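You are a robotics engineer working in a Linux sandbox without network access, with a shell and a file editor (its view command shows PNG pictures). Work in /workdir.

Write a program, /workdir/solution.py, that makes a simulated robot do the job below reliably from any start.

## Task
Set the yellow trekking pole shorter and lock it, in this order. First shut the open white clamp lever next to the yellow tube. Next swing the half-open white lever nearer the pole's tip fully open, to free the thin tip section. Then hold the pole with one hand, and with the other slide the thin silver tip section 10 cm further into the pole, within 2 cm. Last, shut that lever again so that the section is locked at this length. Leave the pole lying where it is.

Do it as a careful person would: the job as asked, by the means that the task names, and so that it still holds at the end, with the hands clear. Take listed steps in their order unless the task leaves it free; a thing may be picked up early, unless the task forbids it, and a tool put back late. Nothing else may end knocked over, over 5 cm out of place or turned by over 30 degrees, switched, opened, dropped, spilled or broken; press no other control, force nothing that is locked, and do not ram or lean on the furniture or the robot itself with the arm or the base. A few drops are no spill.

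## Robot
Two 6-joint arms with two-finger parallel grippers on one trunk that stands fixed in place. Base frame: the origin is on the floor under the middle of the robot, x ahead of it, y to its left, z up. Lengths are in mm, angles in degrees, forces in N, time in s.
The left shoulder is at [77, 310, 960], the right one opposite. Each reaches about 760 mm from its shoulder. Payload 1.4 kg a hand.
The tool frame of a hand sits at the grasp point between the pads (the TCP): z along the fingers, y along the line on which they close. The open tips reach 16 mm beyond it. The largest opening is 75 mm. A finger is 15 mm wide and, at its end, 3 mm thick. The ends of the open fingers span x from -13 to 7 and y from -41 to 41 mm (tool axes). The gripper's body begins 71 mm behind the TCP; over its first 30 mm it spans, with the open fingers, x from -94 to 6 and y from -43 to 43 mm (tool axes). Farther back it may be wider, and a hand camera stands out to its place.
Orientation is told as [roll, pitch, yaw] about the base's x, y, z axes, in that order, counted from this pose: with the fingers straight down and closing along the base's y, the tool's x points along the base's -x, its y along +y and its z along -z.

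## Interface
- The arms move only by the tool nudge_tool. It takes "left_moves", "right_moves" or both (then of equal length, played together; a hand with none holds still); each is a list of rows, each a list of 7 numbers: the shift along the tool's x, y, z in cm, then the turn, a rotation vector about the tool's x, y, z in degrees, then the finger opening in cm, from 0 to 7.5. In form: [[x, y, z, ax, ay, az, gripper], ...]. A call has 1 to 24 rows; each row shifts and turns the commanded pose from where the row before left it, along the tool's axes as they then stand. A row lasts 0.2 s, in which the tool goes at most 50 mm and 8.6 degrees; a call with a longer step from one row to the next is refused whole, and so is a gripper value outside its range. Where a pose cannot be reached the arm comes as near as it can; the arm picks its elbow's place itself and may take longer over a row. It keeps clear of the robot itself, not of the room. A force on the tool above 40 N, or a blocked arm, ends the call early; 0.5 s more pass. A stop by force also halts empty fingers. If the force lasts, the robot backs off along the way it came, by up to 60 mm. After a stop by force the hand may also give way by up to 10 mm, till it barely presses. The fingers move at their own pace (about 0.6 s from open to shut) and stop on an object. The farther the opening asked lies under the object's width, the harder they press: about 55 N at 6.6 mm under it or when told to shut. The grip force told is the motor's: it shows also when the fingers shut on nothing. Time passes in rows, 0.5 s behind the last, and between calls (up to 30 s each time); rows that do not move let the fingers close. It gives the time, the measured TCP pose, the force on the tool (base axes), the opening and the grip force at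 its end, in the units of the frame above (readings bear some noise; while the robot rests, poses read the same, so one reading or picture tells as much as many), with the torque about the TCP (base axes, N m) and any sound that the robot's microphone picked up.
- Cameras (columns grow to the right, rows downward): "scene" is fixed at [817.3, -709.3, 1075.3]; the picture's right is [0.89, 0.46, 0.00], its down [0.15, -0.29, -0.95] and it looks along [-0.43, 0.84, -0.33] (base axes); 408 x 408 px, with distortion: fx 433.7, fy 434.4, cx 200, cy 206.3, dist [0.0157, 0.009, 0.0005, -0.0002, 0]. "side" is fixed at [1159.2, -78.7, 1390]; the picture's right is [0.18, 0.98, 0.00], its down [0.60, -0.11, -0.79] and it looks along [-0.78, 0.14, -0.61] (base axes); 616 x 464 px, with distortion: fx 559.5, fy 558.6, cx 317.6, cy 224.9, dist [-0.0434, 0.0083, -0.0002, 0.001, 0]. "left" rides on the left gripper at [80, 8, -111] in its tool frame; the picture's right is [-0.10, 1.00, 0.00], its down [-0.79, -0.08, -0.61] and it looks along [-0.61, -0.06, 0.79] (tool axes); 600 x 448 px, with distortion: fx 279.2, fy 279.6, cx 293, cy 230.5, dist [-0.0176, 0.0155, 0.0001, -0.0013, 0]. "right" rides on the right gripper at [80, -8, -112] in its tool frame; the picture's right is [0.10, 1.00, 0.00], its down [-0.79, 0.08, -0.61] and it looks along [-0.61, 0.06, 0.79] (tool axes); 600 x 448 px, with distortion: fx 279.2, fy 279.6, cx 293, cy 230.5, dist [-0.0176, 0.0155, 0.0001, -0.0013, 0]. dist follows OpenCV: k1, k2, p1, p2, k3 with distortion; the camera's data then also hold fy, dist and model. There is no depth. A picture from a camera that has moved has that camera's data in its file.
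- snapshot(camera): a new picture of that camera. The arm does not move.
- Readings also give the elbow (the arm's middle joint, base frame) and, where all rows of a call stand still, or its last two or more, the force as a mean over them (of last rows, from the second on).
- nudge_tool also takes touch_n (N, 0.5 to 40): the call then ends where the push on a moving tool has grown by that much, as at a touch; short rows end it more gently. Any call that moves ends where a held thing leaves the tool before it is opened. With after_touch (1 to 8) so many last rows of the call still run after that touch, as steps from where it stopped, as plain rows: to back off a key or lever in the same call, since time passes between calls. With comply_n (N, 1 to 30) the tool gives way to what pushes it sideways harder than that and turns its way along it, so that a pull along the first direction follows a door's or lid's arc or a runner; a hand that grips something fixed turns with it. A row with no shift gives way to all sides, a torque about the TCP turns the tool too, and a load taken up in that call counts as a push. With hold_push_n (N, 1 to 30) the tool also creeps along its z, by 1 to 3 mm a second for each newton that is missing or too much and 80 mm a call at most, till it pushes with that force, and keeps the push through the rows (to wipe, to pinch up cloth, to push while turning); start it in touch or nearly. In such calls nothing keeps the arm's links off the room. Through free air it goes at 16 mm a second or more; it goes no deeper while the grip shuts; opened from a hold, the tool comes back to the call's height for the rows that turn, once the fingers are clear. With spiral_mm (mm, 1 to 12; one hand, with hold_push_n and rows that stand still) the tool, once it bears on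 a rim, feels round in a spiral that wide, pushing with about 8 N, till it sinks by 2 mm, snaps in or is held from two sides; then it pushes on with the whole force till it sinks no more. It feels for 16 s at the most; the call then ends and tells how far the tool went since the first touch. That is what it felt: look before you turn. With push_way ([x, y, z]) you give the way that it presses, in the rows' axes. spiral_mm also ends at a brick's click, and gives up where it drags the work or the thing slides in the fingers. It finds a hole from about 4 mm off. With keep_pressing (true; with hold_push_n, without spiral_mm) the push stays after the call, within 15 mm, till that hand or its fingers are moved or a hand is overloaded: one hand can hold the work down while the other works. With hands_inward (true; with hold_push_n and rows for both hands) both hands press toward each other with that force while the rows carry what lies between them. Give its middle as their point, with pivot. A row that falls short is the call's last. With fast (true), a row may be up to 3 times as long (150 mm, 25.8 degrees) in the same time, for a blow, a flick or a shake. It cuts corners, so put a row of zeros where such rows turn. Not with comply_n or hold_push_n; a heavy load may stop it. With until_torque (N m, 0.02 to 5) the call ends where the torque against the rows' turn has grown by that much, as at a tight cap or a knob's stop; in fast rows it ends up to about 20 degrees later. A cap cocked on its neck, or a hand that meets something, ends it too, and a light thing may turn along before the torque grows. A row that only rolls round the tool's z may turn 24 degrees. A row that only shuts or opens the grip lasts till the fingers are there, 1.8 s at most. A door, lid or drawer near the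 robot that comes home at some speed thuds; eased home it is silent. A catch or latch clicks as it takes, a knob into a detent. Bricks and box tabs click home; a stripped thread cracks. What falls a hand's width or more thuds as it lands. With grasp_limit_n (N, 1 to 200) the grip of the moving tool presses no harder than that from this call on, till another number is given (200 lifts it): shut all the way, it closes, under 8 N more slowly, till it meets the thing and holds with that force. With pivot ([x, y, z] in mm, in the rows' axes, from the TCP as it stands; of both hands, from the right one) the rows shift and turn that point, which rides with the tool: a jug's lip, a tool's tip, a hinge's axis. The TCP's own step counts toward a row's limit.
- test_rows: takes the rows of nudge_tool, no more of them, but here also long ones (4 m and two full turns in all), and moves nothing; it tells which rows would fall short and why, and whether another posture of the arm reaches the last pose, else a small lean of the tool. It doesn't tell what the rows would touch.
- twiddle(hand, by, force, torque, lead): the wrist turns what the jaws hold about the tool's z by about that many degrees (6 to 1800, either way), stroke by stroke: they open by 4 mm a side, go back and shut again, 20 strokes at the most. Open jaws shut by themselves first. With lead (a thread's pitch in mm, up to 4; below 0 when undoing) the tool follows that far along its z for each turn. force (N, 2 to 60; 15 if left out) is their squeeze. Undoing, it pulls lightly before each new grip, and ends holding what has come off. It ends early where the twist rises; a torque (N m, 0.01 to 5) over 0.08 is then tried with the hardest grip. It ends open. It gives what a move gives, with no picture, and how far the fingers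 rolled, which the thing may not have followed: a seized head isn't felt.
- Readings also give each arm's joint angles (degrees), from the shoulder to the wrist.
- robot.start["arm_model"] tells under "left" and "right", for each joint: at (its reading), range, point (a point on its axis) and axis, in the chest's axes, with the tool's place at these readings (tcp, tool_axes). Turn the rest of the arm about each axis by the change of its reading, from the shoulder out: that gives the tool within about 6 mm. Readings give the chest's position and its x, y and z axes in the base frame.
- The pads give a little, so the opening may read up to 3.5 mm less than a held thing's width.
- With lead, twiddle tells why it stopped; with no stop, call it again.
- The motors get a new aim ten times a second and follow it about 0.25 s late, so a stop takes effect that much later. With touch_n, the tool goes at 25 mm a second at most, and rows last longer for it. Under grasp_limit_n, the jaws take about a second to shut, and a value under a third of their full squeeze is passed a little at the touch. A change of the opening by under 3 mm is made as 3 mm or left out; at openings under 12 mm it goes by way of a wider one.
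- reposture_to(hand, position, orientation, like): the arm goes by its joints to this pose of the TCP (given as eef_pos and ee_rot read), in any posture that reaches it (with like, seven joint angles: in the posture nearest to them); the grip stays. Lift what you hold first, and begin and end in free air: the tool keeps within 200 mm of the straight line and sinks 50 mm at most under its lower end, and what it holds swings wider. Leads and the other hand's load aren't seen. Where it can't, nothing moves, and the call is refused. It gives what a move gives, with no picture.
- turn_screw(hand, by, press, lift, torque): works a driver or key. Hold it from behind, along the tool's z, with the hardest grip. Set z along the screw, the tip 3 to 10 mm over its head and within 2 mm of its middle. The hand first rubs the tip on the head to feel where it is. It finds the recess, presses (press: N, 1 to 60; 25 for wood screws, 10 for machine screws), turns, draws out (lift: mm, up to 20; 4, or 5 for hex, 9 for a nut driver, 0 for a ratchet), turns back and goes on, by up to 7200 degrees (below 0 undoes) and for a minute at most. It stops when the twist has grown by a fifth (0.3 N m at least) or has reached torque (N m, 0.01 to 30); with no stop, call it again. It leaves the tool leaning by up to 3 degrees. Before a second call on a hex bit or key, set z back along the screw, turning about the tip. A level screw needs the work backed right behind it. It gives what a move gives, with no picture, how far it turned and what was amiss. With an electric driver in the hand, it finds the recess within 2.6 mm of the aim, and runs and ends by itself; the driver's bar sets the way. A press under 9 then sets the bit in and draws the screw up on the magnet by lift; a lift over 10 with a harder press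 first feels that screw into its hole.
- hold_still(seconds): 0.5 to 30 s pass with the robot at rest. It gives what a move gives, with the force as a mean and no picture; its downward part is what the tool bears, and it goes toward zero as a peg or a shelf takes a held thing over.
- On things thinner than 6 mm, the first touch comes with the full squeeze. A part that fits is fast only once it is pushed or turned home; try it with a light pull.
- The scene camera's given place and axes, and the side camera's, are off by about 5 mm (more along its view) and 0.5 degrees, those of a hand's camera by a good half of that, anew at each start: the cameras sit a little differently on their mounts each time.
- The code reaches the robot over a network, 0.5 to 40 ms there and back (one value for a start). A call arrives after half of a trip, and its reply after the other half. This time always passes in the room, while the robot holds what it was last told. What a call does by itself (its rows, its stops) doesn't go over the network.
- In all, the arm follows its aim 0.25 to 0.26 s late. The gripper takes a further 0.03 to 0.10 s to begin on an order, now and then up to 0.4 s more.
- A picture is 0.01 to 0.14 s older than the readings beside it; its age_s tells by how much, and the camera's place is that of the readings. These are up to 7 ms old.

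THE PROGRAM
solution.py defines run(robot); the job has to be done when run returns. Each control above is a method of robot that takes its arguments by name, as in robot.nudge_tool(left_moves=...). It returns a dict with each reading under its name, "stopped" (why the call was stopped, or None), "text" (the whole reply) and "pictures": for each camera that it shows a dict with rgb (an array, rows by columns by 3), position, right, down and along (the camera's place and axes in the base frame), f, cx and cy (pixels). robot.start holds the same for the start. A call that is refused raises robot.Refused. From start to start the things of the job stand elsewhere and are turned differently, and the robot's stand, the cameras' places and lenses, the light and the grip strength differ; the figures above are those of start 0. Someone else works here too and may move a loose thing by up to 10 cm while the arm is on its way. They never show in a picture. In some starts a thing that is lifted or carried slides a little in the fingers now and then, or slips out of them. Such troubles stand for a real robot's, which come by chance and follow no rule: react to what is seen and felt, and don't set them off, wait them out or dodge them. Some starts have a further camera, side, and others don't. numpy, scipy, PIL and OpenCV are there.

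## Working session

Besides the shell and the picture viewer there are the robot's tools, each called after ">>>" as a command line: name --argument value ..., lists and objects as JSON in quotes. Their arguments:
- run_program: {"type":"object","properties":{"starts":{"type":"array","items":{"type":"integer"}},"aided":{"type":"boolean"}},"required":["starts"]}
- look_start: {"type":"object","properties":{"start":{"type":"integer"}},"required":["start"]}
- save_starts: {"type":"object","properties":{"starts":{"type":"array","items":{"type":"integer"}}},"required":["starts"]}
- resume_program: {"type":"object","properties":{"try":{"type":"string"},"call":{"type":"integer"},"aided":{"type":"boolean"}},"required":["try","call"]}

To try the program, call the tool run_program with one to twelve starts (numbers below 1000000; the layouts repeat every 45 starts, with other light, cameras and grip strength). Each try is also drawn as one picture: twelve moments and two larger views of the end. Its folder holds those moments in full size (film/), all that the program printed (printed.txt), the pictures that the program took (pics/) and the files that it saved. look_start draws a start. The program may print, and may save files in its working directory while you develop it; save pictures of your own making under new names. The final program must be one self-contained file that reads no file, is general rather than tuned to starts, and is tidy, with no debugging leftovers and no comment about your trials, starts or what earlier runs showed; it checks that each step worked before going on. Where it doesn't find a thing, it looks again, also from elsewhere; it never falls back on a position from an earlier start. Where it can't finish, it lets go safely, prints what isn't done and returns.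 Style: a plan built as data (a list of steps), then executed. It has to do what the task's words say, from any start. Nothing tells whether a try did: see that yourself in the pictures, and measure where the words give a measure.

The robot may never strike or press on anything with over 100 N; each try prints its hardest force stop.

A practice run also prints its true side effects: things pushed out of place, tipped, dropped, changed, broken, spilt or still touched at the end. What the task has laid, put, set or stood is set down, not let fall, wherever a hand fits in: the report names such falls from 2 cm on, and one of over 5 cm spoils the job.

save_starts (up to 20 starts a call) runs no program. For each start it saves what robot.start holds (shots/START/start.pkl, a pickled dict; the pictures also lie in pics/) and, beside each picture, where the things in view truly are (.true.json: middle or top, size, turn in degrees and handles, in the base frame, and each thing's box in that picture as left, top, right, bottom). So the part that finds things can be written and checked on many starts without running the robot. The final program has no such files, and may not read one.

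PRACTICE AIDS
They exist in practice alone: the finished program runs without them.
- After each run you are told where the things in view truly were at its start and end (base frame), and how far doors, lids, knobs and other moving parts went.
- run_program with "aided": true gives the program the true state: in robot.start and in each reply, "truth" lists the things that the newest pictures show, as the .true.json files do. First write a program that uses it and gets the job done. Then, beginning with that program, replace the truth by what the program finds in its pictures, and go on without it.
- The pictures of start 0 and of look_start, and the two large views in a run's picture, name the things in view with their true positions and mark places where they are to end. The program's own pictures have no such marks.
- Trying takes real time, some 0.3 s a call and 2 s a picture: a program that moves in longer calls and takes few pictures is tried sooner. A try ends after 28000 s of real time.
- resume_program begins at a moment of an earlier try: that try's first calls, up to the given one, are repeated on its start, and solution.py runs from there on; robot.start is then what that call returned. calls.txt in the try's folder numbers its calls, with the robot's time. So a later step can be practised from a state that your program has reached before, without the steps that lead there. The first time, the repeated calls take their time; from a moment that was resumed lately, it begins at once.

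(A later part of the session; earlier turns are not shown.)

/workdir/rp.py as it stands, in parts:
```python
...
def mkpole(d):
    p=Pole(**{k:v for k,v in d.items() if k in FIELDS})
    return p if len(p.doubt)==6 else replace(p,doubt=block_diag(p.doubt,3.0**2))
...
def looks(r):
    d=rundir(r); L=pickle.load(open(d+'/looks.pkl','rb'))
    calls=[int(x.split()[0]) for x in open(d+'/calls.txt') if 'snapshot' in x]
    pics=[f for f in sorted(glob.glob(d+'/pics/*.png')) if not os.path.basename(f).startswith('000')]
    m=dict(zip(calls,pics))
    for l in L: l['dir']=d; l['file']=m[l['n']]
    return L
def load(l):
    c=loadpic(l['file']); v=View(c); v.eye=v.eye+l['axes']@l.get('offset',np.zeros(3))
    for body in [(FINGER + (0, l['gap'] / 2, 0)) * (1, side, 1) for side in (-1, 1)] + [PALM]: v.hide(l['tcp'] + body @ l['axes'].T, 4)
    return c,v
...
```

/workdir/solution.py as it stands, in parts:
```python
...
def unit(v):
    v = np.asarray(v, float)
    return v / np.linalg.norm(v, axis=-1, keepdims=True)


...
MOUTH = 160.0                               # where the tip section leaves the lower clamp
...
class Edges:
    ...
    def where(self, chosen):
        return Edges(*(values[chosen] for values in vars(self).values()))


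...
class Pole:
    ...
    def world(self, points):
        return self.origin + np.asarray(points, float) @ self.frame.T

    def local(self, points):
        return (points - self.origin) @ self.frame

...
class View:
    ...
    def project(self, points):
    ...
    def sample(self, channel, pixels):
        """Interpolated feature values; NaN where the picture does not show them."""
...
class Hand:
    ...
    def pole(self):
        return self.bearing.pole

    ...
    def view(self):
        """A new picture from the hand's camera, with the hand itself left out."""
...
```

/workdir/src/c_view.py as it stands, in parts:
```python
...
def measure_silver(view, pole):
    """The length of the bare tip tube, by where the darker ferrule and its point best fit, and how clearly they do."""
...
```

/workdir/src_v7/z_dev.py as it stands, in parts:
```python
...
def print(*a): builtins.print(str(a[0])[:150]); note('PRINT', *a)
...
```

View /workdir/v/m1.png

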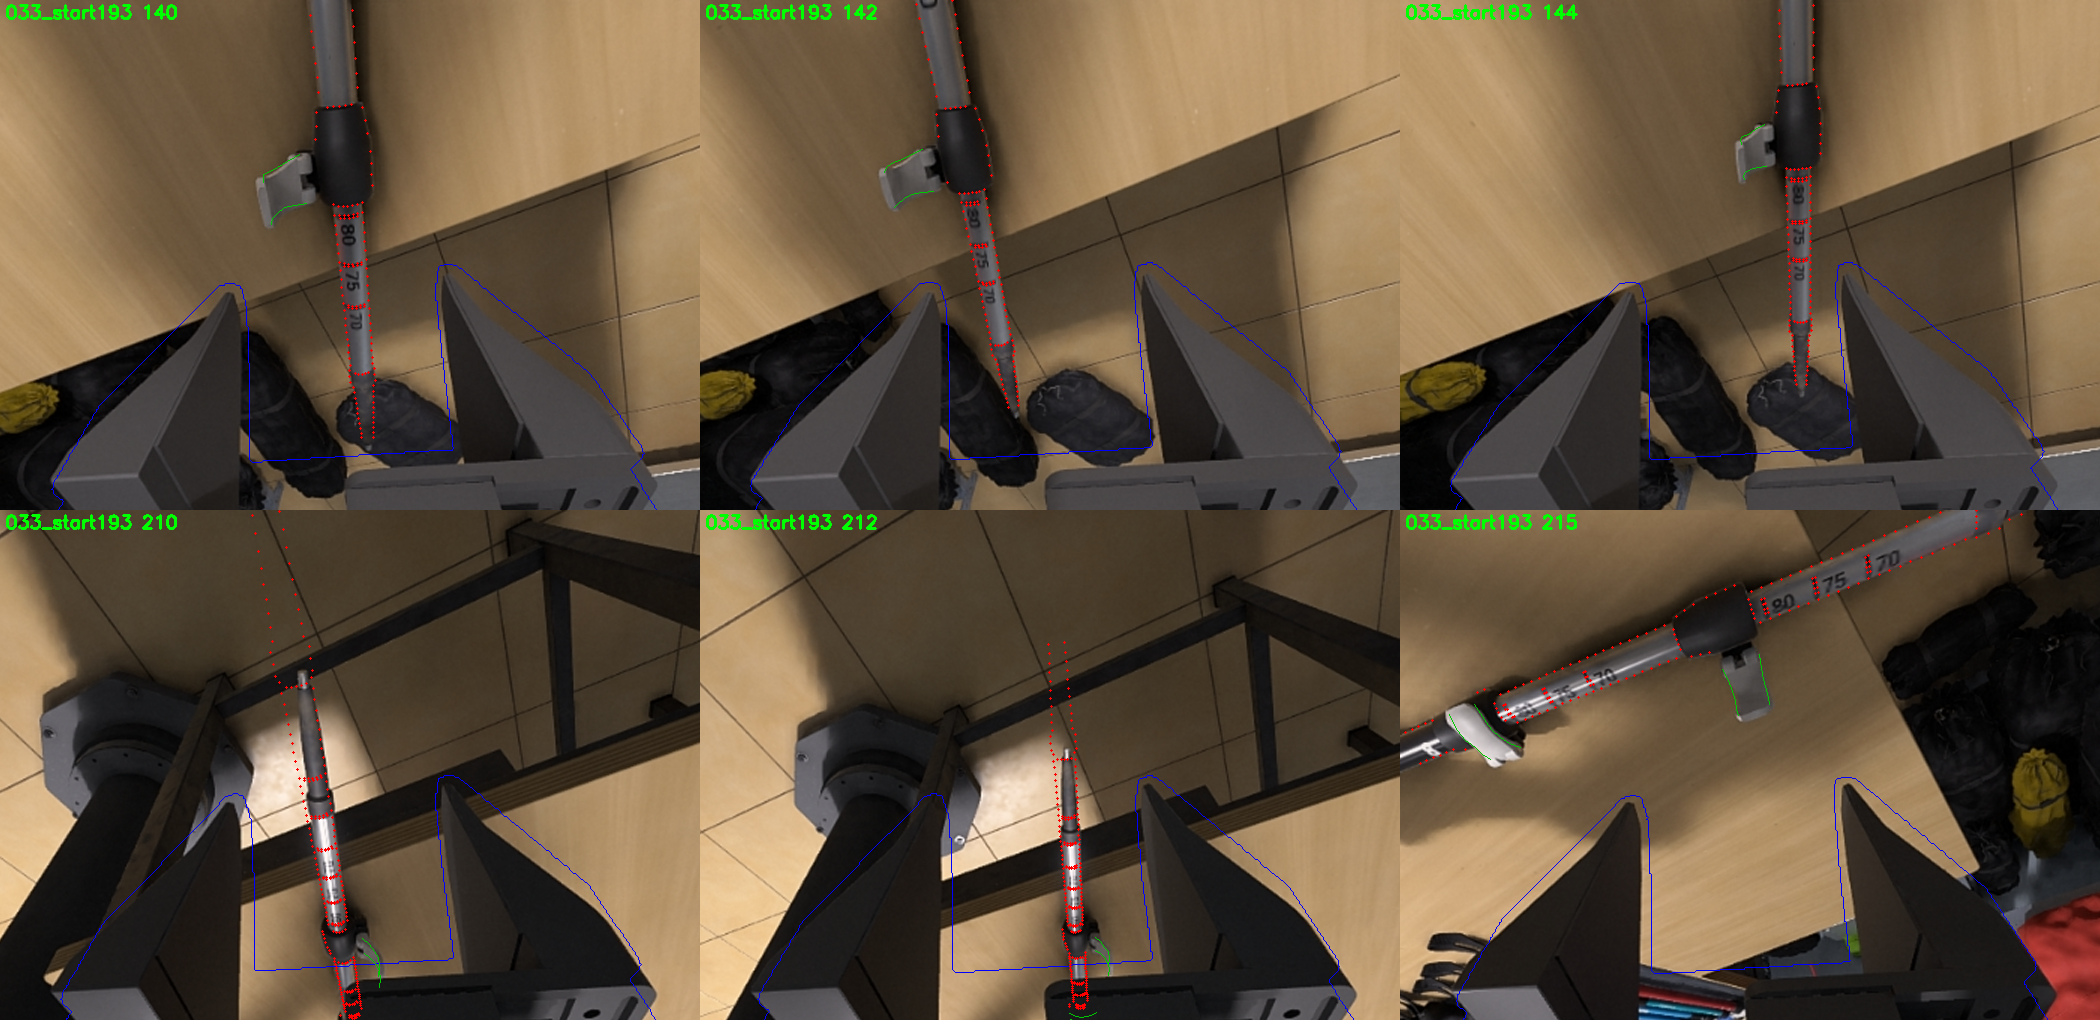

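```bash
cd /workdir && cat t20.py; echo ------; cat t18.py | head -60; echo -----; sed -n 188,260p solution.py; ls runs | sed 's/_start.*//' | sort | uniq -c | tr '\n' ' '
```

```text
from rp import *
r,ns=sys.argv[1].split(':')
for l in looks(r):
    if str(l['n']) not in ns.split(','): continue
    c,v=load(l); P=mkpole(l['fit'])
    e=P.edges(v.eye,5.0); e=e.where(e.sharpness>0); R=e.where(e.rings)
    print(l['n'],'silver',P.silver)
    for name,sel in (('all',R.depth>0),('marks tip',(R.depth<1)&(R.points[:,0]>160)),('marks mid',(R.depth<1)&(R.points[:,0]<160)),('rings',R.depth>1)):
        if not sel.any(): continue
        sc=v.ring_score(P,R.where(sel),np.zeros(6)); d=np.arange(-10,45,2.5)
        print(f'{name:10}',np.round(sc(np.outer(d,np.eye(6)[0]))).astype(int))
    print('match     ',np.round(v.match(P,P.edges(v.eye,12.0),np.outer(d,np.eye(6)[0]),0.6)).astype(int), np.unique(np.round(R.points[R.depth>1,0])))
------
# replay the bearing filter over a run's looks with the present code
from rp import *
import sys, types
exec(open('src/f_hand.py').read())
def note(*a): pass
VERB='-v' in sys.argv
allinn=[]
for r in [a for a in sys.argv[1:] if a[0]!='-']:
    H={}; prev={}
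    for l in looks(r):
        if not l['ok']: continue
        c,v=load(l); pr=mkpole(l['prior']); ext=l['truth']['lower section']['now']
        fresh=np.sqrt(pr.doubt[0,0])>14.5 and np.sqrt(pr.doubt[3,3])>3.2 and abs(pr.roll)<1e-6
        if fresh or l['side'] not in H:
            h=types.SimpleNamespace(side=l['side'],last_look=None); h.bearing=Bearing(replace(pr,doubt=np.diag([50,50,50,.3,.1,16.]),roll=0.,silver=pr.silver-1)); H[l['side']]=h; h.ext=ext
        h=H[l['side']]; h.tcp,h.axes=l['tcp'],l['axes']; h.view=lambda v=v: v
        h.bearing.pole=replace(h.bearing.pole,levers=pr.levers,bare_from=pr.bare_from)
        if abs(ext-h.ext)>5: h.bearing.pole=replace(h.bearing.pole,silver=pr.silver); h.bearing.loosen(h.tcp,0,0,0,6); h.ext=ext
        exp=h.bearing.expected(h.tcp)[0]; t0=time.time()
        try: _,p=Hand.look(h,3 if l.get('lever') is not None else 2)
        except Failure as e: print(r,l['n'],'FAIL'); continue
        T=147 if 'lower' in l['step'] else 300 if 'slide' in l['step'] else 0
        if np.isinf(pr.bare_from): T=-220
        o=mkpole(l['fit']); e=p.edges(v.eye,5.); e=e.where(e.rings&(e.sharpness>0)); sc=v.ring_score(p,e,np.zeros(6))(np.zeros((1,6)))[0]
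        inn=exp.local(p.world([T,0,0]))-(T,0,0)
        allinn.append((*inn,sc,fresh))
        if VERB: print(r[4:],l['n'],l['step'][:14],'sc%.0f'%sc,'inn',inn.round(1),'vs run',(o.local(p.world([T,0,0]))-(T,0,0)).round(1),'sil %.1f'%(p.silver-ext),'skew',(h.bearing.skew@p.frame).round(1),'%.1fs'%(time.time()-t0))
A=np.array(allinn); A=A[A[:,4]==0]; print('n',len(A),'median |inn|',np.median(np.abs(A[:,:3]),0).round(2),'rms',np.sqrt((A[:,:3]**2).mean(0)).round(2),'score',A[:,3].mean().round(2))
-----
# ---------------------------------------------------------------- pictures

def grain(layers):
    """Which way the edges in these pictures run, whichever side is brighter, and how strong they are."""
    x, y = (np.array([cv2.Sobel(layer, cv2.CV_32F, dx, 1 - dx, scale=1 / 8) for layer in layers]) for dx in (1, 0))
    return np.array([x * x - y * y, 2 * x * y, x * x + y * y]).sum(1)


class View:
    """A picture with its camera model and the colour features that tell the pole's parts."""

    def __init__(self, picture):
        self.eye = np.array(picture["position"], float)
        u, _, vt = np.linalg.svd(np.array([picture[k] for k in ("right", "down", "along")], float))
        self.axes = u @ vt
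        self.focal = np.array([picture["f"], picture.get("fy", picture["f"])])
        self.centre = np.array([picture["cx"], picture["cy"]])
        self.dist = np.array(picture.get("dist", np.zeros(5)), float)
        r, g, b = cv2.split(cv2.GaussianBlur(picture["rgb"].astype(np.float32), (0, 0), 0.7))
        yellow = np.clip((np.minimum(r, g) - b - np.abs(r - g)) / (r + g + b + 40), 0, None) / 0.16
        grey = np.clip((b - r) / (r + b + 20), -0.4, 0.05) / 0.2
        dark = -np.log((r + g + b) / 3 + 12)
        edges = grain([dark / 0.7, 0.7 * grey])
        self.features = np.stack([yellow, grey, 0.6 * dark + 0.4 * grey, dark / 0.7, *(edges / (edges[2] + 0.07 ** 2))])
        self.clear = np.ones(r.shape, np.uint8)

    def project(self, points):
        local = (points - self.eye) @ self.axes.T
        depth = np.maximum(local[..., 2], 1.0)
        x, y = np.clip(local[..., 0] / depth, -2, 2), np.clip(local[..., 1] / depth, -2, 2)
        k1, k2, p1, p2, k3 = self.dist
        rr = x * x + y * y
        capped = np.minimum(rr, 2.5)
        gain = 1 + capped * (k1 + capped * (k2 + capped * k3))
        lensed = np.stack([x * gain + 2 * p1 * x * y + p2 * (rr + 2 * x * x),
                           y * gain + p1 * (rr + 2 * y * y) + 2 * p2 * x * y], -1)
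        return lensed * self.focal + self.centre

    def rays(self, pixels):
        matrix = np.array([[self.focal[0], 0, self.centre[0]], [0, self.focal[1], self.centre[1]], [0, 0, 1]])
        flat = cv2.undistortPoints(np.array(pixels, float).reshape(-1, 1, 2), matrix, self.dist)[:, 0]
        return unit(np.column_stack([flat, np.ones(len(flat))]) @ self.axes)

    def hide(self, points, margin):
        """Leave out the part of the picture that a convex body covers."""
        hull = cv2.convexHull(np.round(self.project(points)).astype(np.int32))
        cv2.fillConvexPoly(self.clear, hull, 0)
        cv2.polylines(self.clear, [hull], True, 0, 2 * margin + 1)

    def sample(self, channel, pixels):
        """Interpolated feature values; NaN where the picture does not show them."""
        rows, columns = self.clear.shape
        x, y = pixels[..., 0], pixels[..., 1]
        inside = (x >= 0) & (x < columns - 1) & (y >= 0) & (y < rows - 1)
        i, j = np.clip(y, 0, rows - 2).astype(int), np.clip(x, 0, columns - 2).astype(int)
        u, v, f = x - j, y - i, self.features
        value = ((f[channel, i, j] * (1 - u) + f[channel, i, j + 1] * u) * (1 - v)
                 + (f[channel, i + 1, j] * (1 - u) + f[channel, i + 1, j + 1] * u) * v)
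        return np.where(inside & (self.clear[i, j] > 0), value, np.nan)

    def contrast(self, pole, edges, changes, depth):
        """For each change of the pole's pose: by how much each edge's channel is higher at this depth inside than outside."""
        step = edges.inward * depth[:, None]
        inner, outer = (self.project(pole.world(bent(edges.points, changes, k * step))) for k in (1, -1))
        return self.sample(edges.channel, inner) - self.sample(edges.channel, outer)

    def match(self, pole, edges, changes, width):
        """How well the pole as a whole fits; the wider, the more roughly it is judged."""
        contrast = np.clip(self.contrast(pole, edges, changes, width * edges.depth), -0.5, 1) - 0.25
        worth = np.where(edges.rings, 3.0, np.where(edges.channel == YELLOW, 1.5, 1.0)) * (edges.depth > 1)
        return np.nan_to_num(contrast) @ worth

    def blade_scores(self, pole, changes):
      1 002       1 005       1 006       1 007       1 008       1 009       2 010       1 011       1 012       4 013       1 014       1 015       2 016       1 017       3 018       6 019       6 020       4 021       4 022       1 023       2 024       3 025       4 026       4 027       1 028       6 029       2 030       2 031      12 032       2 033 
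```

```bash
cd /workdir && export OMP_NUM_THREADS=1 && cat > t37.py <<'E'
# gather gauge pictures with truth
from rp import *
D=[]
for d in sorted(glob.glob('runs/0[1-3]*')):
    if not os.path.exists(d+'/looks.pkl'): continue
    try: L=looks(d)
    except Exception as e: continue
    for l in L:
        if not l.get('ok') or 'lower section' not in l['truth']: continue
        if not (l.get('silver') or ('slide' in (l['step'] or '') and l['gap']>30 and np.isfinite(l['fit'].get('bare_from',np.inf)))): continue
        D.append(l)
print(len(D),sum(bool(l.get('silver')) for l in D))
pickle.dump(D,open('gauge_set.pkl','wb'))
for l in D:
    c,v=load(l); p=mkpole(l['fit']); s,m=measure_silver(v,p); tr=l['truth']['lower section']['now']+4
    if l.get('silver') and (abs(s-tr)>6 or m<0.4): print(l['dir'][-14:],l['n'],'G' if l.get('silver') else '-',s,round(tr),round(m,2))
E
python t37.py
```

```text
257 115
uns/016_start1 218 G 210.0 204 0.39
ns/016_start10 95 G 207.0 204 0.31
ns/018_start10 109 G 205.0 204 0.14
ns/018_start10 146 G 104.0 102 0.33
ns/019_start63 114 G 203.0 204 0.16
ns/019_start69 173 G 266.0 214 0.72
ns/019_start69 274 G 210.0 217 0.34
ns/019_start89 153 G 119.0 112 0.73
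ns/019_start89 155 G 118.0 112 0.3
ns/020_start46 159 G 118.0 110 0.63
ns/020_start48 250 G 202.0 204 0.29
ns/020_start62 164 G 120.0 106 0.5
ns/020_start70 171 G 201.0 204 0.4
ns/022_start48 277 G 203.0 204 0.24
ns/022_start48 316 G 107.0 109 0.39
ns/022_start69 152 G 103.0 111 0.59
ns/025_start48 134 G 203.0 204 0.26
ns/025_start48 172 G 105.0 108 0.38
ns/025_start70 198 G 201.0 204 0.37
ns/025_start70 296 G 106.0 110 0.37
ns/025_start91 179 G 120.0 112 0.18
s/026_start114 162 G 101.0 110 0.73
s/026_start115 131 G 202.0 204 0.39
ns/026_start92 177 G 206.0 204 0.37
ns/027_start63 218 G 202.0 204 0.08
ns/027_start71 273 G 203.0 204 0.27
ns/027_start71 311 G 104.0 104 0.23
ns/027_start72 283 G 202.0 204 0.37
ns/027_start72 321 G 104.0 107 0.33
s/029_start141 135 G 203.0 204 0.16
s/029_start147 121 G 203.0 204 0.15
s/029_start147 162 G 107.0 110 0.25
s/029_start155 260 G 207.0 204 0.19
s/029_start155 299 G 106.0 105 0.36
s/029_start161 127 G 203.0 204 0.17
s/029_start161 129 G 203.0 204 0.32
s/029_start161 170 G 106.0 106 0.11
s/029_start168 147 G 80.0 204 0.03
s/029_start168 149 G 272.0 204 0.13
s/030_start167 178 G 105.0 106 0.34
s/030_start175 140 G 104.0 103 0.39
s/031_start140 158 G 213.0 204 0.27
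s/031_start171 242 G 104.0 106 0.19
s/033_start190 90 G 202.0 204 0.09
s/033_start193 140 G 106.0 104 0.2
s/033_start193 142 G 179.0 104 0.28
s/033_start193 144 G 179.0 104 0.35
```

```bash
cd /workdir && export OMP_NUM_THREADS=1 && sed -n 118,186p solution.py && cat > t38.py <<'E'
from rp import *
D=pickle.load(open('gauge_set.pkl','rb'))
lengths=np.arange(20.,340.)
def curves(view,pole):
    front = unit(pole.local(view.eye) * (0, 1, 1)); across = np.cross(np.eye(3)[0], front); X=np.eye(3)[0]
    def pix(steps,offsets):
        return view.project(pole.world((MOUTH + lengths[:, None, None, None] + np.array(steps)[:, None, None]) * X + np.array(offsets)))
    def mean(channel, steps, offsets): return view.sample(channel, pix(steps,offsets)).mean((1, 2))
    face, middle = [u * across + 6.5 * front for u in (-3, -1.5, 0, 1.5, 3)], [0 * across]
    F={}
    for k,steps in enumerate((np.arange(1, 4), np.arange(2, 12), np.arange(4, 30))):
        F[f'ring{k}']=np.tanh(2 * (mean(DARK, steps, face) - mean(DARK, -steps, face)))
    F['point']=np.tanh(mean(GREY, range(55, 68), middle) - mean(GREY, range(84, 97), middle))
    way=unit(np.diff(view.project(pole.world(np.array([[MOUTH,0,0],[MOUTH+100,0,0]]))),axis=0)[0])
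    c2,s2=way[1]**2-way[0]**2,-2*way[0]*way[1]
    def outline(steps,radii):
        steps=np.array(steps); radii=np.interp(steps,steps[[0,-1]],radii)
        off=radii[:,None,None]*np.array([-1,1])[:,None]*across
        p=pix(steps,off)
        return (c2*view.sample(GRAIN[0],p)+s2*view.sample(GRAIN[1],p)).mean((1,2))
    F['o_fer']=outline(range(20,68,2),(6.3,4.1))
    F['o_fer2']=outline(range(46,68,2),(5.1,4.1))
    F['o_wide']=outline(range(46,68,2),(7.5,7.5))
    F['o_beyond']=outline(range(86,112,2),(4.5,4.5))
    F['o_tube']=outline(range(-30,0,2),(7,7))
    F['o_collar']=outline(range(2,14,2),(8,8))
    F['g_fer']=np.tanh(mean(GREY, range(20, 68,2), middle)-mean(GREY, range(20, 68,2), [-13*across,13*across]))
    F['g_tube']=np.tanh(mean(GREY, range(-30, 0,2), middle)-mean(GREY, range(-30, 0,2), [-13*across,13*across]))
    m=sum(np.nan_to_num(np.tanh(3*(mean(DARK,[-k],face)-mean(DARK,[-k-2.5,-k+2.5],face))))*(lengths>k+3) for k in (48,73,98))
    F['marks']=m/3
    F['nomark']=np.tanh(3*(mean(DARK,[-23],face)-mean(DARK,[-25.5,-20.5],face)))
    F['spike']=np.tanh(2*(mean(DARK,range(58,68),middle)-mean(DARK,range(72,78),middle)))
    # brightness of the 25 mm before the ferrule against that of the tube by the mouth
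    d=mean(DARK,np.arange(-25,0,2),face); ref=np.nanmean(d[10:50])
    F['bright']=-np.tanh(2*np.clip(d-ref,0,None))
    return F
out=[]
for l in D:
    c,v=load(l); p=mkpole(l['fit']); F=curves(v,p)
    out.append(dict(name=l['dir'].split('/')[-1]+':'+str(l['n']),G=bool(l.get('silver')),F=F,tr=l['truth']['lower section']['now']+4,believed=p.silver))
pickle.dump(out,open('gauge_curves.pkl','wb'))
E
python t38.py 2>&1 | tail -3; cat > t39.py <<'E'
import pickle,numpy as np,sys
from scipy.optimize import minimize
O=pickle.load(open('gauge_curves.pkl','rb')); lengths=np.arange(20.,340.)
def ev(W,sel,show=False):
    ms=[];errs=[]
    for o in sel:
        s=sum(w*np.nan_to_num(o['F'][k]) for k,w in W.items())
        near=np.abs(lengths-o['tr'])<=15
        ms.append(s[near].max()-s[np.abs(lengths-lengths[near][np.argmax(s[near])])>15].max()); errs.append(lengths[near][np.argmax(s[near])]-o['tr'])
    ms=np.array(ms)
    print('   signed margin pct 0,2,5,10,25,50:',np.percentile(ms,[0,2,5,10,25,50]).round(2),'wrong',(ms<0).sum(),'of',len(ms),'err sd',np.std(errs).round(1))
    if show: print('   ',[(sel[i]['name'],round(ms[i],2)) for i in np.argsort(ms)[:8]])
def fit(keys,sel):
    X=np.array([[np.nan_to_num(o['F'][k]) for k in keys] for o in sel]); N=np.array([np.abs(lengths-o['tr'])<=12 for o in sel])
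    from scipy.special import logsumexp
    def f(w):
        s=np.einsum('k,nkl->nl',w,X); return (logsumexp(s,1)-logsumexp(np.where(N,s,-1e9),1)).sum()+0.03*w@w
    r=minimize(f,np.ones(len(keys))); return r.x,r.fun
G=[o for o in O if o['G'] and not o['name'].startswith('019_start69:173')]
if __name__=='__main__':
    base=dict(ring0=1/3,ring1=1/3,ring2=1/3,point=1); print('base'); ev(base,G,True); ev(base,O)
    keys=list(base); allk=list(O[0]['F'])
    w,f=fit(keys,G); print(dict(zip(keys,w.round(1))),f)
    for it in range(5):
        res=[(fit(keys+[k],G)[1],k) for k in allk if k not in keys]; res.sort(); print([(k,round(f,1)) for f,k in res[:5]])
        keys.append(res[0][1]); w,f=fit(keys,G); print({k:float(x) for k,x in zip(keys,w.round(1))}); W=dict(zip(keys,2*w/np.abs(w).sum())); ev(W,G,True); ev(W,O)
E
python t39.py
```

```text
class Pole:
    """Where the pole is believed to lie and how it is set."""
    origin: np.ndarray
    axis: np.ndarray
    doubt: np.ndarray                       # covariance of dt, ds, dh, yaw, pitch and slide
    silver: float = 204.0                   # length of the tip section's bare tube
    levers: tuple = (LEVER_OPEN, LEVER_OPEN / 2)
    roll: float = 0.0
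    bare_from: float = -np.inf              # before this t a hand may cover it

    @cached_property
    def frame(self):
        side = unit(np.cross(UP, self.axis))
        return turn(self.roll * self.axis) @ np.column_stack([self.axis, side, np.cross(self.axis, side)])

    def world(self, points):
        return self.origin + np.asarray(points, float) @ self.frame.T

    def local(self, points):
        return (points - self.origin) @ self.frame

    def changed(self, change, doubt):
        origin, ahead = self.world(bent(np.array([[0.0, 0, 0], [1, 0, 0]]), change))
        return replace(self, origin=origin, axis=ahead - origin, silver=self.silver + change[5], doubt=doubt)

    def turn_effect(self, centre):
        """The change of pose for each degree that the pole is turned about the centre, about the base's axes."""
        shifts = np.cross(np.radians(np.eye(3)), self.origin - centre) @ self.frame
        return np.vstack([shifts.T, self.frame[:, 2], -self.frame[:, 1], np.zeros(3)])

    def loosened(self, centre, degrees, shift, slide=0.0):
        """The same pole, less sure by a turn about the centre, a shift (each one size, or one for t, s and h) and a slide."""
        effect = np.hstack([np.eye(6, 3) * shift, self.turn_effect(centre) @ self.frame * degrees, np.eye(6, 1, -5) * slide])
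        return replace(self, doubt=self.doubt + effect @ effect.T)

    def edges(self, eye, spacing):
        """The edges that are seen from the eye, clear of the levers, their lugs and the holding hand."""
        eye = self.local(eye)
        along, front = np.eye(3)[0], unit(eye * (0, 1, 1))
        across = np.cross(along, front)
        end = MOUTH + self.silver
        parts = PARTS + [(GREY, MOUTH, end, 7.0, 7.0, 1)]
        parts += [(GREY, end + t0, end + t1, r0, r1, 0) for t0, t1, r0, r1 in FERRULE]
        rows = []
        for channel, t0, t1, r0, r1, sharpness in parts:
            for t in np.arange(t0 + spacing / 2, t1, spacing):
                r = np.interp(t, (t0, t1), (r0, r1))
                rows += [[*(t * along + side * r * across), *(-side * across), channel, r, sharpness] for side in (-1, 1)]
        marks = [(t, 8.0) for t in MIDDLE_MARKS] + [(t, 7.0) for t in np.arange(end - LAST_MARK, MOUTH + 4, -MARK_SPACING)]
        rings = RINGS + [(DARK, end, 1, 7.0, 8.0, 14, 0.5)]
        rings += [(DARK, t - 0.7 * side, side, r, r, 0.9, 1.0) for t, r in marks for side in (-1, 1)]
        for channel, t, side, before, after, run, sharpness in rings:
            r = before if eye[0] < t else after
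            for u in np.linspace(-0.6, 0.6, 5) * min(before, after):
                point = t * along + u * across + np.sqrt(r * r - u * u) * front
                around = np.degrees(np.arctan2(point[1], point[2]))
                if t == YELLOW_TUBE[1]:
                    point[0] += np.interp(around, *ZIGZAG, period=360)
                if run > 1 or abs(around) < 45:
                    rows.append([*point, *(side * along), channel, run, sharpness])
        rows = np.array(rows)
        balls = np.array([[t, *point, 10.0] for t, angle in zip(LEVER_PLACES, self.levers)
                          for point in [(PIVOT[0], 0.0), *blade_points(angle)[::2], blade_points(angle)[-1]]])
        passing = np.linalg.norm(np.cross(balls[:, :3] - eye, unit(rows[:, :3] - eye)[:, None]), axis=-1)
        behind = (balls[:, :3] - eye) @ unit(rows[:, :3] - eye).T > np.linalg.norm(rows[:, :3] - eye, axis=1)
        clear = (passing > balls[:, 3]) | (behind.T & (rows[:, 3:4] != 0))
        rows = rows[clear.all(1) & (rows[:, 0] > self.bare_from)]
        return Edges(rows[:, :3], rows[:, 3:6], rows[:, 6].astype(int), rows[:, 7], rows[:, 8])

/workdir/t38.py:34: RuntimeWarning: Mean of empty slice
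  d=mean(DARK,np.arange(-25,0,2),face); ref=np.nanmean(d[10:50])
base
   signed margin pct 0,2,5,10,25,50: [-0.42 -0.11  0.11  0.17  0.34  0.47] wrong 4 of 114 err sd 3.3
    [('033_start193:144', np.float64(-0.42)), ('033_start193:142', np.float64(-0.28)), ('029_start168:149', np.float64(-0.13)), ('029_start168:147', np.float64(-0.03)), ('027_start63:218', np.float64(0.08)), ('033_start190:90', np.float64(0.09)), ('029_start161:170', np.float64(0.11)), ('018_start10:109', np.float64(0.14))]
   signed margin pct 0,2,5,10,25,50: [-0.72 -0.27 -0.09  0.06  0.19  0.4 ] wrong 21 of 257 err sd 3.9
{'ring0': np.float64(0.8), 'ring1': np.float64(4.9), 'ring2': np.float64(7.6), 'point': np.float64(4.7)} 17.759287233360254
[('o_collar', np.float64(10.6)), ('o_tube', np.float64(11.3)), ('marks', np.float64(11.5)), ('bright', np.float64(12.8)), ('g_tube', np.float64(13.8))]
{'ring0': 1.8, 'ring1': 4.5, 'ring2': 7.3, 'point': 3.4, 'o_collar': 5.9}
   signed margin pct 0,2,5,10,25,50: [0.02 0.15 0.23 0.29 0.48 0.63] wrong 0 of 114 err sd 2.9
    [('033_start193:142', np.float64(0.02)), ('020_start62:164', np.float64(0.13)), ('027_start63:218', np.float64(0.14)), ('029_start141:135', np.float64(0.19)), ('025_start91:179', np.float64(0.19)), ('029_start155:260', np.float64(0.23)), ('033_start190:90', np.float64(0.23)), ('033_start193:144', np.float64(0.25))]
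   signed margin pct 0,2,5,10,25,50: [-0.27 -0.14  0.05  0.13  0.31  0.57] wrong 9 of 257 err sd 3.1
[('o_wide', np.float64(9.0)), ('o_beyond', np.float64(9.3)), ('marks', np.float64(9.4)), ('bright', np.float64(9.5)), ('o_tube', np.float64(9.6))]
{'ring0': 0.3, 'ring1': 5.3, 'ring2': 4.5, 'point': 2.1, 'o_collar': 6.1, 'o_wide': -2.9}
   signed margin pct 0,2,5,10,25,50: [-0.05  0.2   0.32  0.36  0.45  0.6 ] wrong 1 of 114 err sd 3.3
    [('033_start193:142', np.float64(-0.05)), ('033_start193:210', np.float64(0.12)), ('025_start91:179', np.float64(0.17)), ('027_start63:218', np.float64(0.29)), ('020_start62:164', np.float64(0.29)), ('029_start168:192', np.float64(0.32)), ('029_start155:262', np.float64(0.33)), ('033_start190:92', np.float64(0.33))]
   signed margin pct 0,2,5,10,25,50: [-0.26  0.01  0.18  0.26  0.39  0.55] wrong 6 of 257 err sd 3.3
[('bright', np.float64(7.6)), ('o_tube', np.float64(7.7)), ('g_tube', np.float64(8.6)), ('marks', np.float64(8.7)), ('o_beyond', np.float64(8.8))]
{'ring0': 0.3, 'ring1': 5.8, 'ring2': 4.3, 'point': 2.0, 'o_collar': 4.4, 'o_wide': -3.3, 'bright': 3.9}
   signed margin pct 0,2,5,10,25,50: [0.12 0.22 0.27 0.38 0.46 0.54] wrong 0 of 114 err sd 3.3
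    [('033_start193:210', np.float64(0.12)), ('033_start193:142', np.float64(0.14)), ('020_start62:164', np.float64(0.22)), ('033_start193:144', np.float64(0.24)), ('027_start63:218', np.float64(0.26)), ('033_start190:92', np.float64(0.26)), ('029_start155:262', np.float64(0.27)), ('029_start161:127', np.float64(0.32))]
   signed margin pct 0,2,5,10,25,50: [-0.21  0.02  0.21  0.25  0.38  0.5 ] wrong 5 of 257 err sd 3.3
[('marks', np.float64(6.6)), ('o_tube', np.float64(7.0)), ('o_beyond', np.float64(7.3)), ('g_tube', np.float64(7.4)), ('spike', np.float64(7.5))]
{'ring0': 1.2, 'ring1': 4.8, 'ring2': 4.1, 'point': 2.2, 'o_collar': 3.3, 'o_wide': -2.5, 'bright': 2.9, 'marks': -4.9}
   signed margin pct 0,2,5,10,25,50: [0.21 0.26 0.33 0.39 0.45 0.53] wrong 0 of 114 err sd 3.7
    [('029_start155:262', np.float64(0.21)), ('033_start193:142', np.float64(0.22)), ('029_start155:260', np.float64(0.25)), ('025_start91:179', np.float64(0.28)), ('020_start62:164', np.float64(0.3)), ('033_start193:144', np.float64(0.32)), ('033_start193:102', np.float64(0.33)), ('027_start63:218', np.float64(0.34))]
   signed margin pct 0,2,5,10,25,50: [-0.19  0.14  0.24  0.33  0.41  0.51] wrong 4 of 257 err sd 3.7
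[('o_tube', np.float64(6.2)), ('o_beyond', np.float64(6.4)), ('g_tube', np.float64(6.5)), ('spike', np.float64(6.5)), ('nomark', np.float64(6.6))]
{'ring0': 1.4, 'ring1': 4.8, 'ring2': 4.0, 'point': 2.0, 'o_collar': 2.5, 'o_wide': -2.8, 'bright': 2.4, 'marks': -4.4, 'o_tube': 2.5}
   signed margin pct 0,2,5,10,25,50: [0.21 0.25 0.32 0.39 0.44 0.51] wrong 0 of 114 err sd 3.7
    [('033_start193:142', np.float64(0.21)), ('029_start155:262', np.float64(0.23)), ('029_start155:260', np.float64(0.24)), ('027_start63:218', np.float64(0.3)), ('027_start71:313', np.float64(0.3)), ('033_start190:92', np.float64(0.31)), ('025_start91:179', np.float64(0.33)), ('033_start193:102', np.float64(0.35))]
   signed margin pct 0,2,5,10,25,50: [-0.3   0.14  0.23  0.31  0.4   0.49] wrong 3 of 257 err sd 3.7
```

```bash
cd /workdir && export OMP_NUM_THREADS=1 && cat > t40.py <<'E'
from t39 import *
for W in [dict(ring0=1/3,ring1=1/3,ring2=1/3,point=1),
          dict(ring0=1/3,ring1=1/3,ring2=1/3,point=.4),
          dict(ring0=1/3,ring1=1/3,ring2=1/3,point=.4,o_collar=.5),
          dict(ring0=1/3,ring1=1/3,ring2=1/3,point=.3,o_collar=.25,o_tube=.25,o_wide=-.25),
          dict(ring0=1/3,ring1=1/3,ring2=1/3,point=1/3,o_collar=1/3,o_tube=1/3,o_wide=-1/3),
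          dict(ring0=1/3,ring1=1/3,ring2=1/3,point=1/3,o_tube=1/3,o_wide=-1/3),
          dict(ring0=1/3,ring1=1/3,ring2=1/3,point=1/3,o_collar=1/3,o_tube=1/3,o_wide=-1/3,o_beyond=-1/3),
          dict(ring0=1/3,ring1=1/3,ring2=1/3,point=1/3,o_collar=1/3,o_tube=1/3,o_beyond=-1/3),
          dict(ring0=1/3,ring1=1/3,ring2=1/3,point=1/3,o_collar=1/3,o_tube=1/3,o_wide=-1/3,bright=1/3),
          dict(ring0=1/3,ring1=1/3,ring2=1/3,point=1/3,o_collar=1/3,o_tube=1/3,o_wide=-1/3,g_tube=1/3),
          ]:
    print({k:round(v,2) for k,v in W.items()}); ev(W,G,True); ev(W,O,True)
E
python t40.py | sed 's/np.float64//g'
```

```text
{'ring0': 0.33, 'ring1': 0.33, 'ring2': 0.33, 'point': 1}
   signed margin pct 0,2,5,10,25,50: [-0.42 -0.11  0.11  0.17  0.34  0.47] wrong 4 of 114 err sd 3.3
    [('033_start193:144', (-0.42)), ('033_start193:142', (-0.28)), ('029_start168:149', (-0.13)), ('029_start168:147', (-0.03)), ('027_start63:218', (0.08)), ('033_start190:90', (0.09)), ('029_start161:170', (0.11)), ('018_start10:109', (0.14))]
   signed margin pct 0,2,5,10,25,50: [-0.72 -0.27 -0.09  0.06  0.19  0.4 ] wrong 21 of 257 err sd 3.9
    [('019_start69:173', (-0.72)), ('029_start168:153', (-0.57)), ('033_start193:146', (-0.47)), ('033_start193:144', (-0.42)), ('029_start155:264', (-0.38)), ('033_start193:142', (-0.28)), ('029_start147:130', (-0.22)), ('027_start72:290', (-0.2))]
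{'ring0': 0.33, 'ring1': 0.33, 'ring2': 0.33, 'point': 0.4}
   signed margin pct 0,2,5,10,25,50: [-0.26 -0.01  0.09  0.19  0.3   0.44] wrong 3 of 114 err sd 3.2
    [('033_start193:142', (-0.26)), ('033_start193:144', (-0.21)), ('025_start91:179', (-0.02)), ('029_start168:149', (0.04)), ('020_start62:164', (0.04)), ('027_start63:218', (0.08)), ('033_start190:90', (0.09)), ('029_start147:121', (0.15))]
   signed margin pct 0,2,5,10,25,50: [-0.38 -0.2  -0.03  0.07  0.2   0.39] wrong 17 of 257 err sd 3.3
    [('033_start193:146', (-0.38)), ('019_start69:173', (-0.36)), ('029_start168:153', (-0.26)), ('033_start193:142', (-0.26)), ('029_start147:130', (-0.22)), ('033_start193:144', (-0.21)), ('029_start155:264', (-0.12)), ('016_start1:222', (-0.11))]
{'ring0': 0.33, 'ring1': 0.33, 'ring2': 0.33, 'point': 0.4, 'o_collar': 0.5}
   signed margin pct 0,2,5,10,25,50: [0.01 0.11 0.19 0.24 0.39 0.5 ] wrong 0 of 114 err sd 3.3
    [('029_start155:260', (0.01)), ('033_start193:142', (0.04)), ('027_start63:218', (0.1)), ('029_start161:127', (0.15)), ('029_start141:135', (0.17)), ('027_start71:273', (0.18)), ('025_start91:179', (0.19)), ('033_start190:90', (0.21))]
   signed margin pct 0,2,5,10,25,50: [-0.22 -0.1   0.04  0.11  0.26  0.45] wrong 10 of 257 err sd 3.2
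    [('019_start69:173', (-0.22)), ('033_start193:146', (-0.19)), ('016_start1:222', (-0.17)), ('027_start72:290', (-0.11)), ('018_start27:242', (-0.11)), ('029_start155:266', (-0.1)), ('029_start155:264', (-0.08)), ('029_start147:127', (-0.08))]
{'ring0': 0.33, 'ring1': 0.33, 'ring2': 0.33, 'point': 0.3, 'o_collar': 0.25, 'o_tube': 0.25, 'o_wide': -0.25}
   signed margin pct 0,2,5,10,25,50: [-0.09  0.24  0.33  0.4   0.49  0.59] wrong 1 of 114 err sd 2.9
    [('033_start193:142', (-0.09)), ('025_start91:179', (0.21)), ('027_start63:218', (0.23)), ('033_start193:144', (0.3)), ('029_start155:260', (0.3)), ('029_start161:127', (0.33)), ('029_start155:262', (0.33)), ('029_start141:135', (0.37))]
   signed margin pct 0,2,5,10,25,50: [-0.61  0.02  0.19  0.26  0.41  0.56] wrong 4 of 257 err sd 3.0
    [('019_start69:173', (-0.61)), ('033_start193:142', (-0.09)), ('016_start1:222', (-0.06)), ('033_start193:146', (-0.04)), ('018_start27:242', (0.0)), ('027_start72:290', (0.02)), ('029_start147:130', (0.04)), ('029_start147:127', (0.09))]
{'ring0': 0.33, 'ring1': 0.33, 'ring2': 0.33, 'point': 0.33, 'o_collar': 0.33, 'o_tube': 0.33, 'o_wide': -0.33}
   signed margin pct 0,2,5,10,25,50: [-0.04  0.32  0.39  0.44  0.53  0.64] wrong 1 of 114 err sd 3.0
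    [('033_start193:142', (-0.04)), ('027_start63:218', (0.27)), ('025_start91:179', (0.31)), ('029_start155:260', (0.33)), ('029_start155:262', (0.35)), ('029_start161:127', (0.38)), ('029_start155:299', (0.4)), ('022_start69:152', (0.42))]
   signed margin pct 0,2,5,10,25,50: [-0.74  0.06  0.22  0.32  0.46  0.59] wrong 3 of 257 err sd 3.0
    [('019_start69:173', (-0.74)), ('016_start1:222', (-0.04)), ('033_start193:142', (-0.04)), ('018_start27:242', (0.03)), ('027_start72:290', (0.04)), ('033_start193:146', (0.05)), ('029_start147:130', (0.12)), ('019_start47:117', (0.15))]
{'ring0': 0.33, 'ring1': 0.33, 'ring2': 0.33, 'point': 0.33, 'o_tube': 0.33, 'o_wide': -0.33}
   signed margin pct 0,2,5,10,25,50: [-0.24  0.18  0.28  0.35  0.45  0.58] wrong 1 of 114 err sd 3.4
    [('033_start193:142', (-0.24)), ('033_start193:144', (0.15)), ('025_start91:179', (0.15)), ('031_start171:242', (0.25)), ('027_start63:218', (0.26)), ('022_start69:152', (0.28)), ('019_start89:155', (0.28)), ('031_start140:158', (0.29))]
   signed margin pct 0,2,5,10,25,50: [-0.79  0.04  0.15  0.24  0.4   0.55] wrong 4 of 257 err sd 3.6
    [('019_start69:173', (-0.79)), ('033_start193:142', (-0.24)), ('033_start193:146', (-0.08)), ('029_start147:130', (-0.02)), ('016_start1:222', (0.0)), ('018_start27:242', (0.04)), ('027_start72:290', (0.06)), ('018_start1:122', (0.07))]
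{'ring0': 0.33, 'ring1': 0.33, 'ring2': 0.33, 'point': 0.33, 'o_collar': 0.33, 'o_tube': 0.33, 'o_wide': -0.33, 'o_beyond': -0.33}
   signed margin pct 0,2,5,10,25,50: [-0.14  0.33  0.41  0.49  0.58  0.67] wrong 1 of 114 err sd 3.0
    [('033_start193:142', (-0.14)), ('029_start168:147', (0.27)), ('025_start91:179', (0.31)), ('029_start155:262', (0.37)), ('029_start168:149', (0.39)), ('029_start155:299', (0.4)), ('022_start69:152', (0.42)), ('027_start63:218', (0.42))]
   signed margin pct 0,2,5,10,25,50: [-0.75  0.12  0.31  0.4   0.52  0.64] wrong 3 of 257 err sd 3.1
    [('019_start69:173', (-0.75)), ('033_start193:142', (-0.14)), ('016_start1:222', (-0.04)), ('027_start72:290', (0.07)), ('033_start193:146', (0.12)), ('029_start147:130', (0.12)), ('019_start47:117', (0.13)), ('027_start72:287', (0.16))]
{'ring0': 0.33, 'ring1': 0.33, 'ring2': 0.33, 'point': 0.33, 'o_collar': 0.33, 'o_tube': 0.33, 'o_beyond': -0.33}
   signed margin pct 0,2,5,10,25,50: [0.01 0.21 0.28 0.35 0.45 0.57] wrong 0 of 114 err sd 2.8
    [('033_start193:142', (0.01)), ('027_start63:218', (0.19)), ('029_start155:260', (0.2)), ('029_start161:127', (0.23)), ('029_start141:135', (0.27)), ('029_start168:147', (0.28)), ('029_start161:170', (0.28)), ('025_start91:179', (0.29))]
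   signed margin pct 0,2,5,10,25,50: [-0.53  0.    0.16  0.2   0.35  0.51] wrong 5 of 257 err sd 2.9
    [('019_start69:173', (-0.53)), ('016_start1:222', (-0.13)), ('029_start147:130', (-0.09)), ('027_start72:290', (-0.02)), ('027_start72:287', (-0.01)), ('019_start27:118', (0.0)), ('033_start193:142', (0.01)), ('029_start155:266', (0.01))]
{'ring0': 0.33, 'ring1': 0.33, 'ring2': 0.33, 'point': 0.33, 'o_collar': 0.33, 'o_tube': 0.33, 'o_wide': -0.33, 'bright': 0.33}
   signed margin pct 0,2,5,10,25,50: [0.21 0.34 0.41 0.46 0.53 0.65] wrong 0 of 114 err sd 3.0
    [('033_start193:142', (0.21)), ('027_start63:218', (0.27)), ('029_start155:260', (0.34)), ('029_start155:262', (0.35)), ('029_start161:127', (0.38)), ('029_start155:299', (0.4)), ('029_start168:147', (0.42)), ('027_start71:273', (0.44))]
   signed margin pct 0,2,5,10,25,50: [-0.47  0.15  0.25  0.35  0.47  0.6 ] wrong 4 of 257 err sd 3.0
    [('019_start69:173', (-0.47)), ('016_start1:222', (-0.19)), ('027_start72:290', (-0.11)), ('018_start27:242', (-0.09)), ('033_start193:146', (0.05)), ('019_start47:117', (0.15)), ('029_start147:127', (0.15)), ('019_start27:118', (0.17))]
{'ring0': 0.33, 'ring1': 0.33, 'ring2': 0.33, 'point': 0.33, 'o_collar': 0.33, 'o_tube': 0.33, 'o_wide': -0.33, 'g_tube': 0.33}
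   signed margin pct 0,2,5,10,25,50: [0.12 0.26 0.39 0.44 0.53 0.65] wrong 0 of 114 err sd 3.3
    [('033_start193:142', (0.12)), ('029_start155:260', (0.14)), ('033_start193:210', (0.26)), ('027_start63:218', (0.27)), ('025_start91:179', (0.29)), ('029_start161:127', (0.38)), ('029_start155:299', (0.4)), ('019_start47:153', (0.41))]
   signed margin pct 0,2,5,10,25,50: [-0.75  0.13  0.22  0.31  0.45  0.58] wrong 2 of 257 err sd 3.1
    [('019_start69:173', (-0.75)), ('016_start1:222', (-0.02)), ('018_start27:242', (0.03)), ('027_start72:290', (0.03)), ('033_start193:142', (0.12)), ('029_start147:130', (0.13)), ('018_start1:122', (0.13)), ('029_start155:260', (0.14))]
```

```bash
cd /workdir && export OMP_NUM_THREADS=1 && python rp.py 019_start69:173 016_start1:222 027_start63:218
```

```text
(no output)
```

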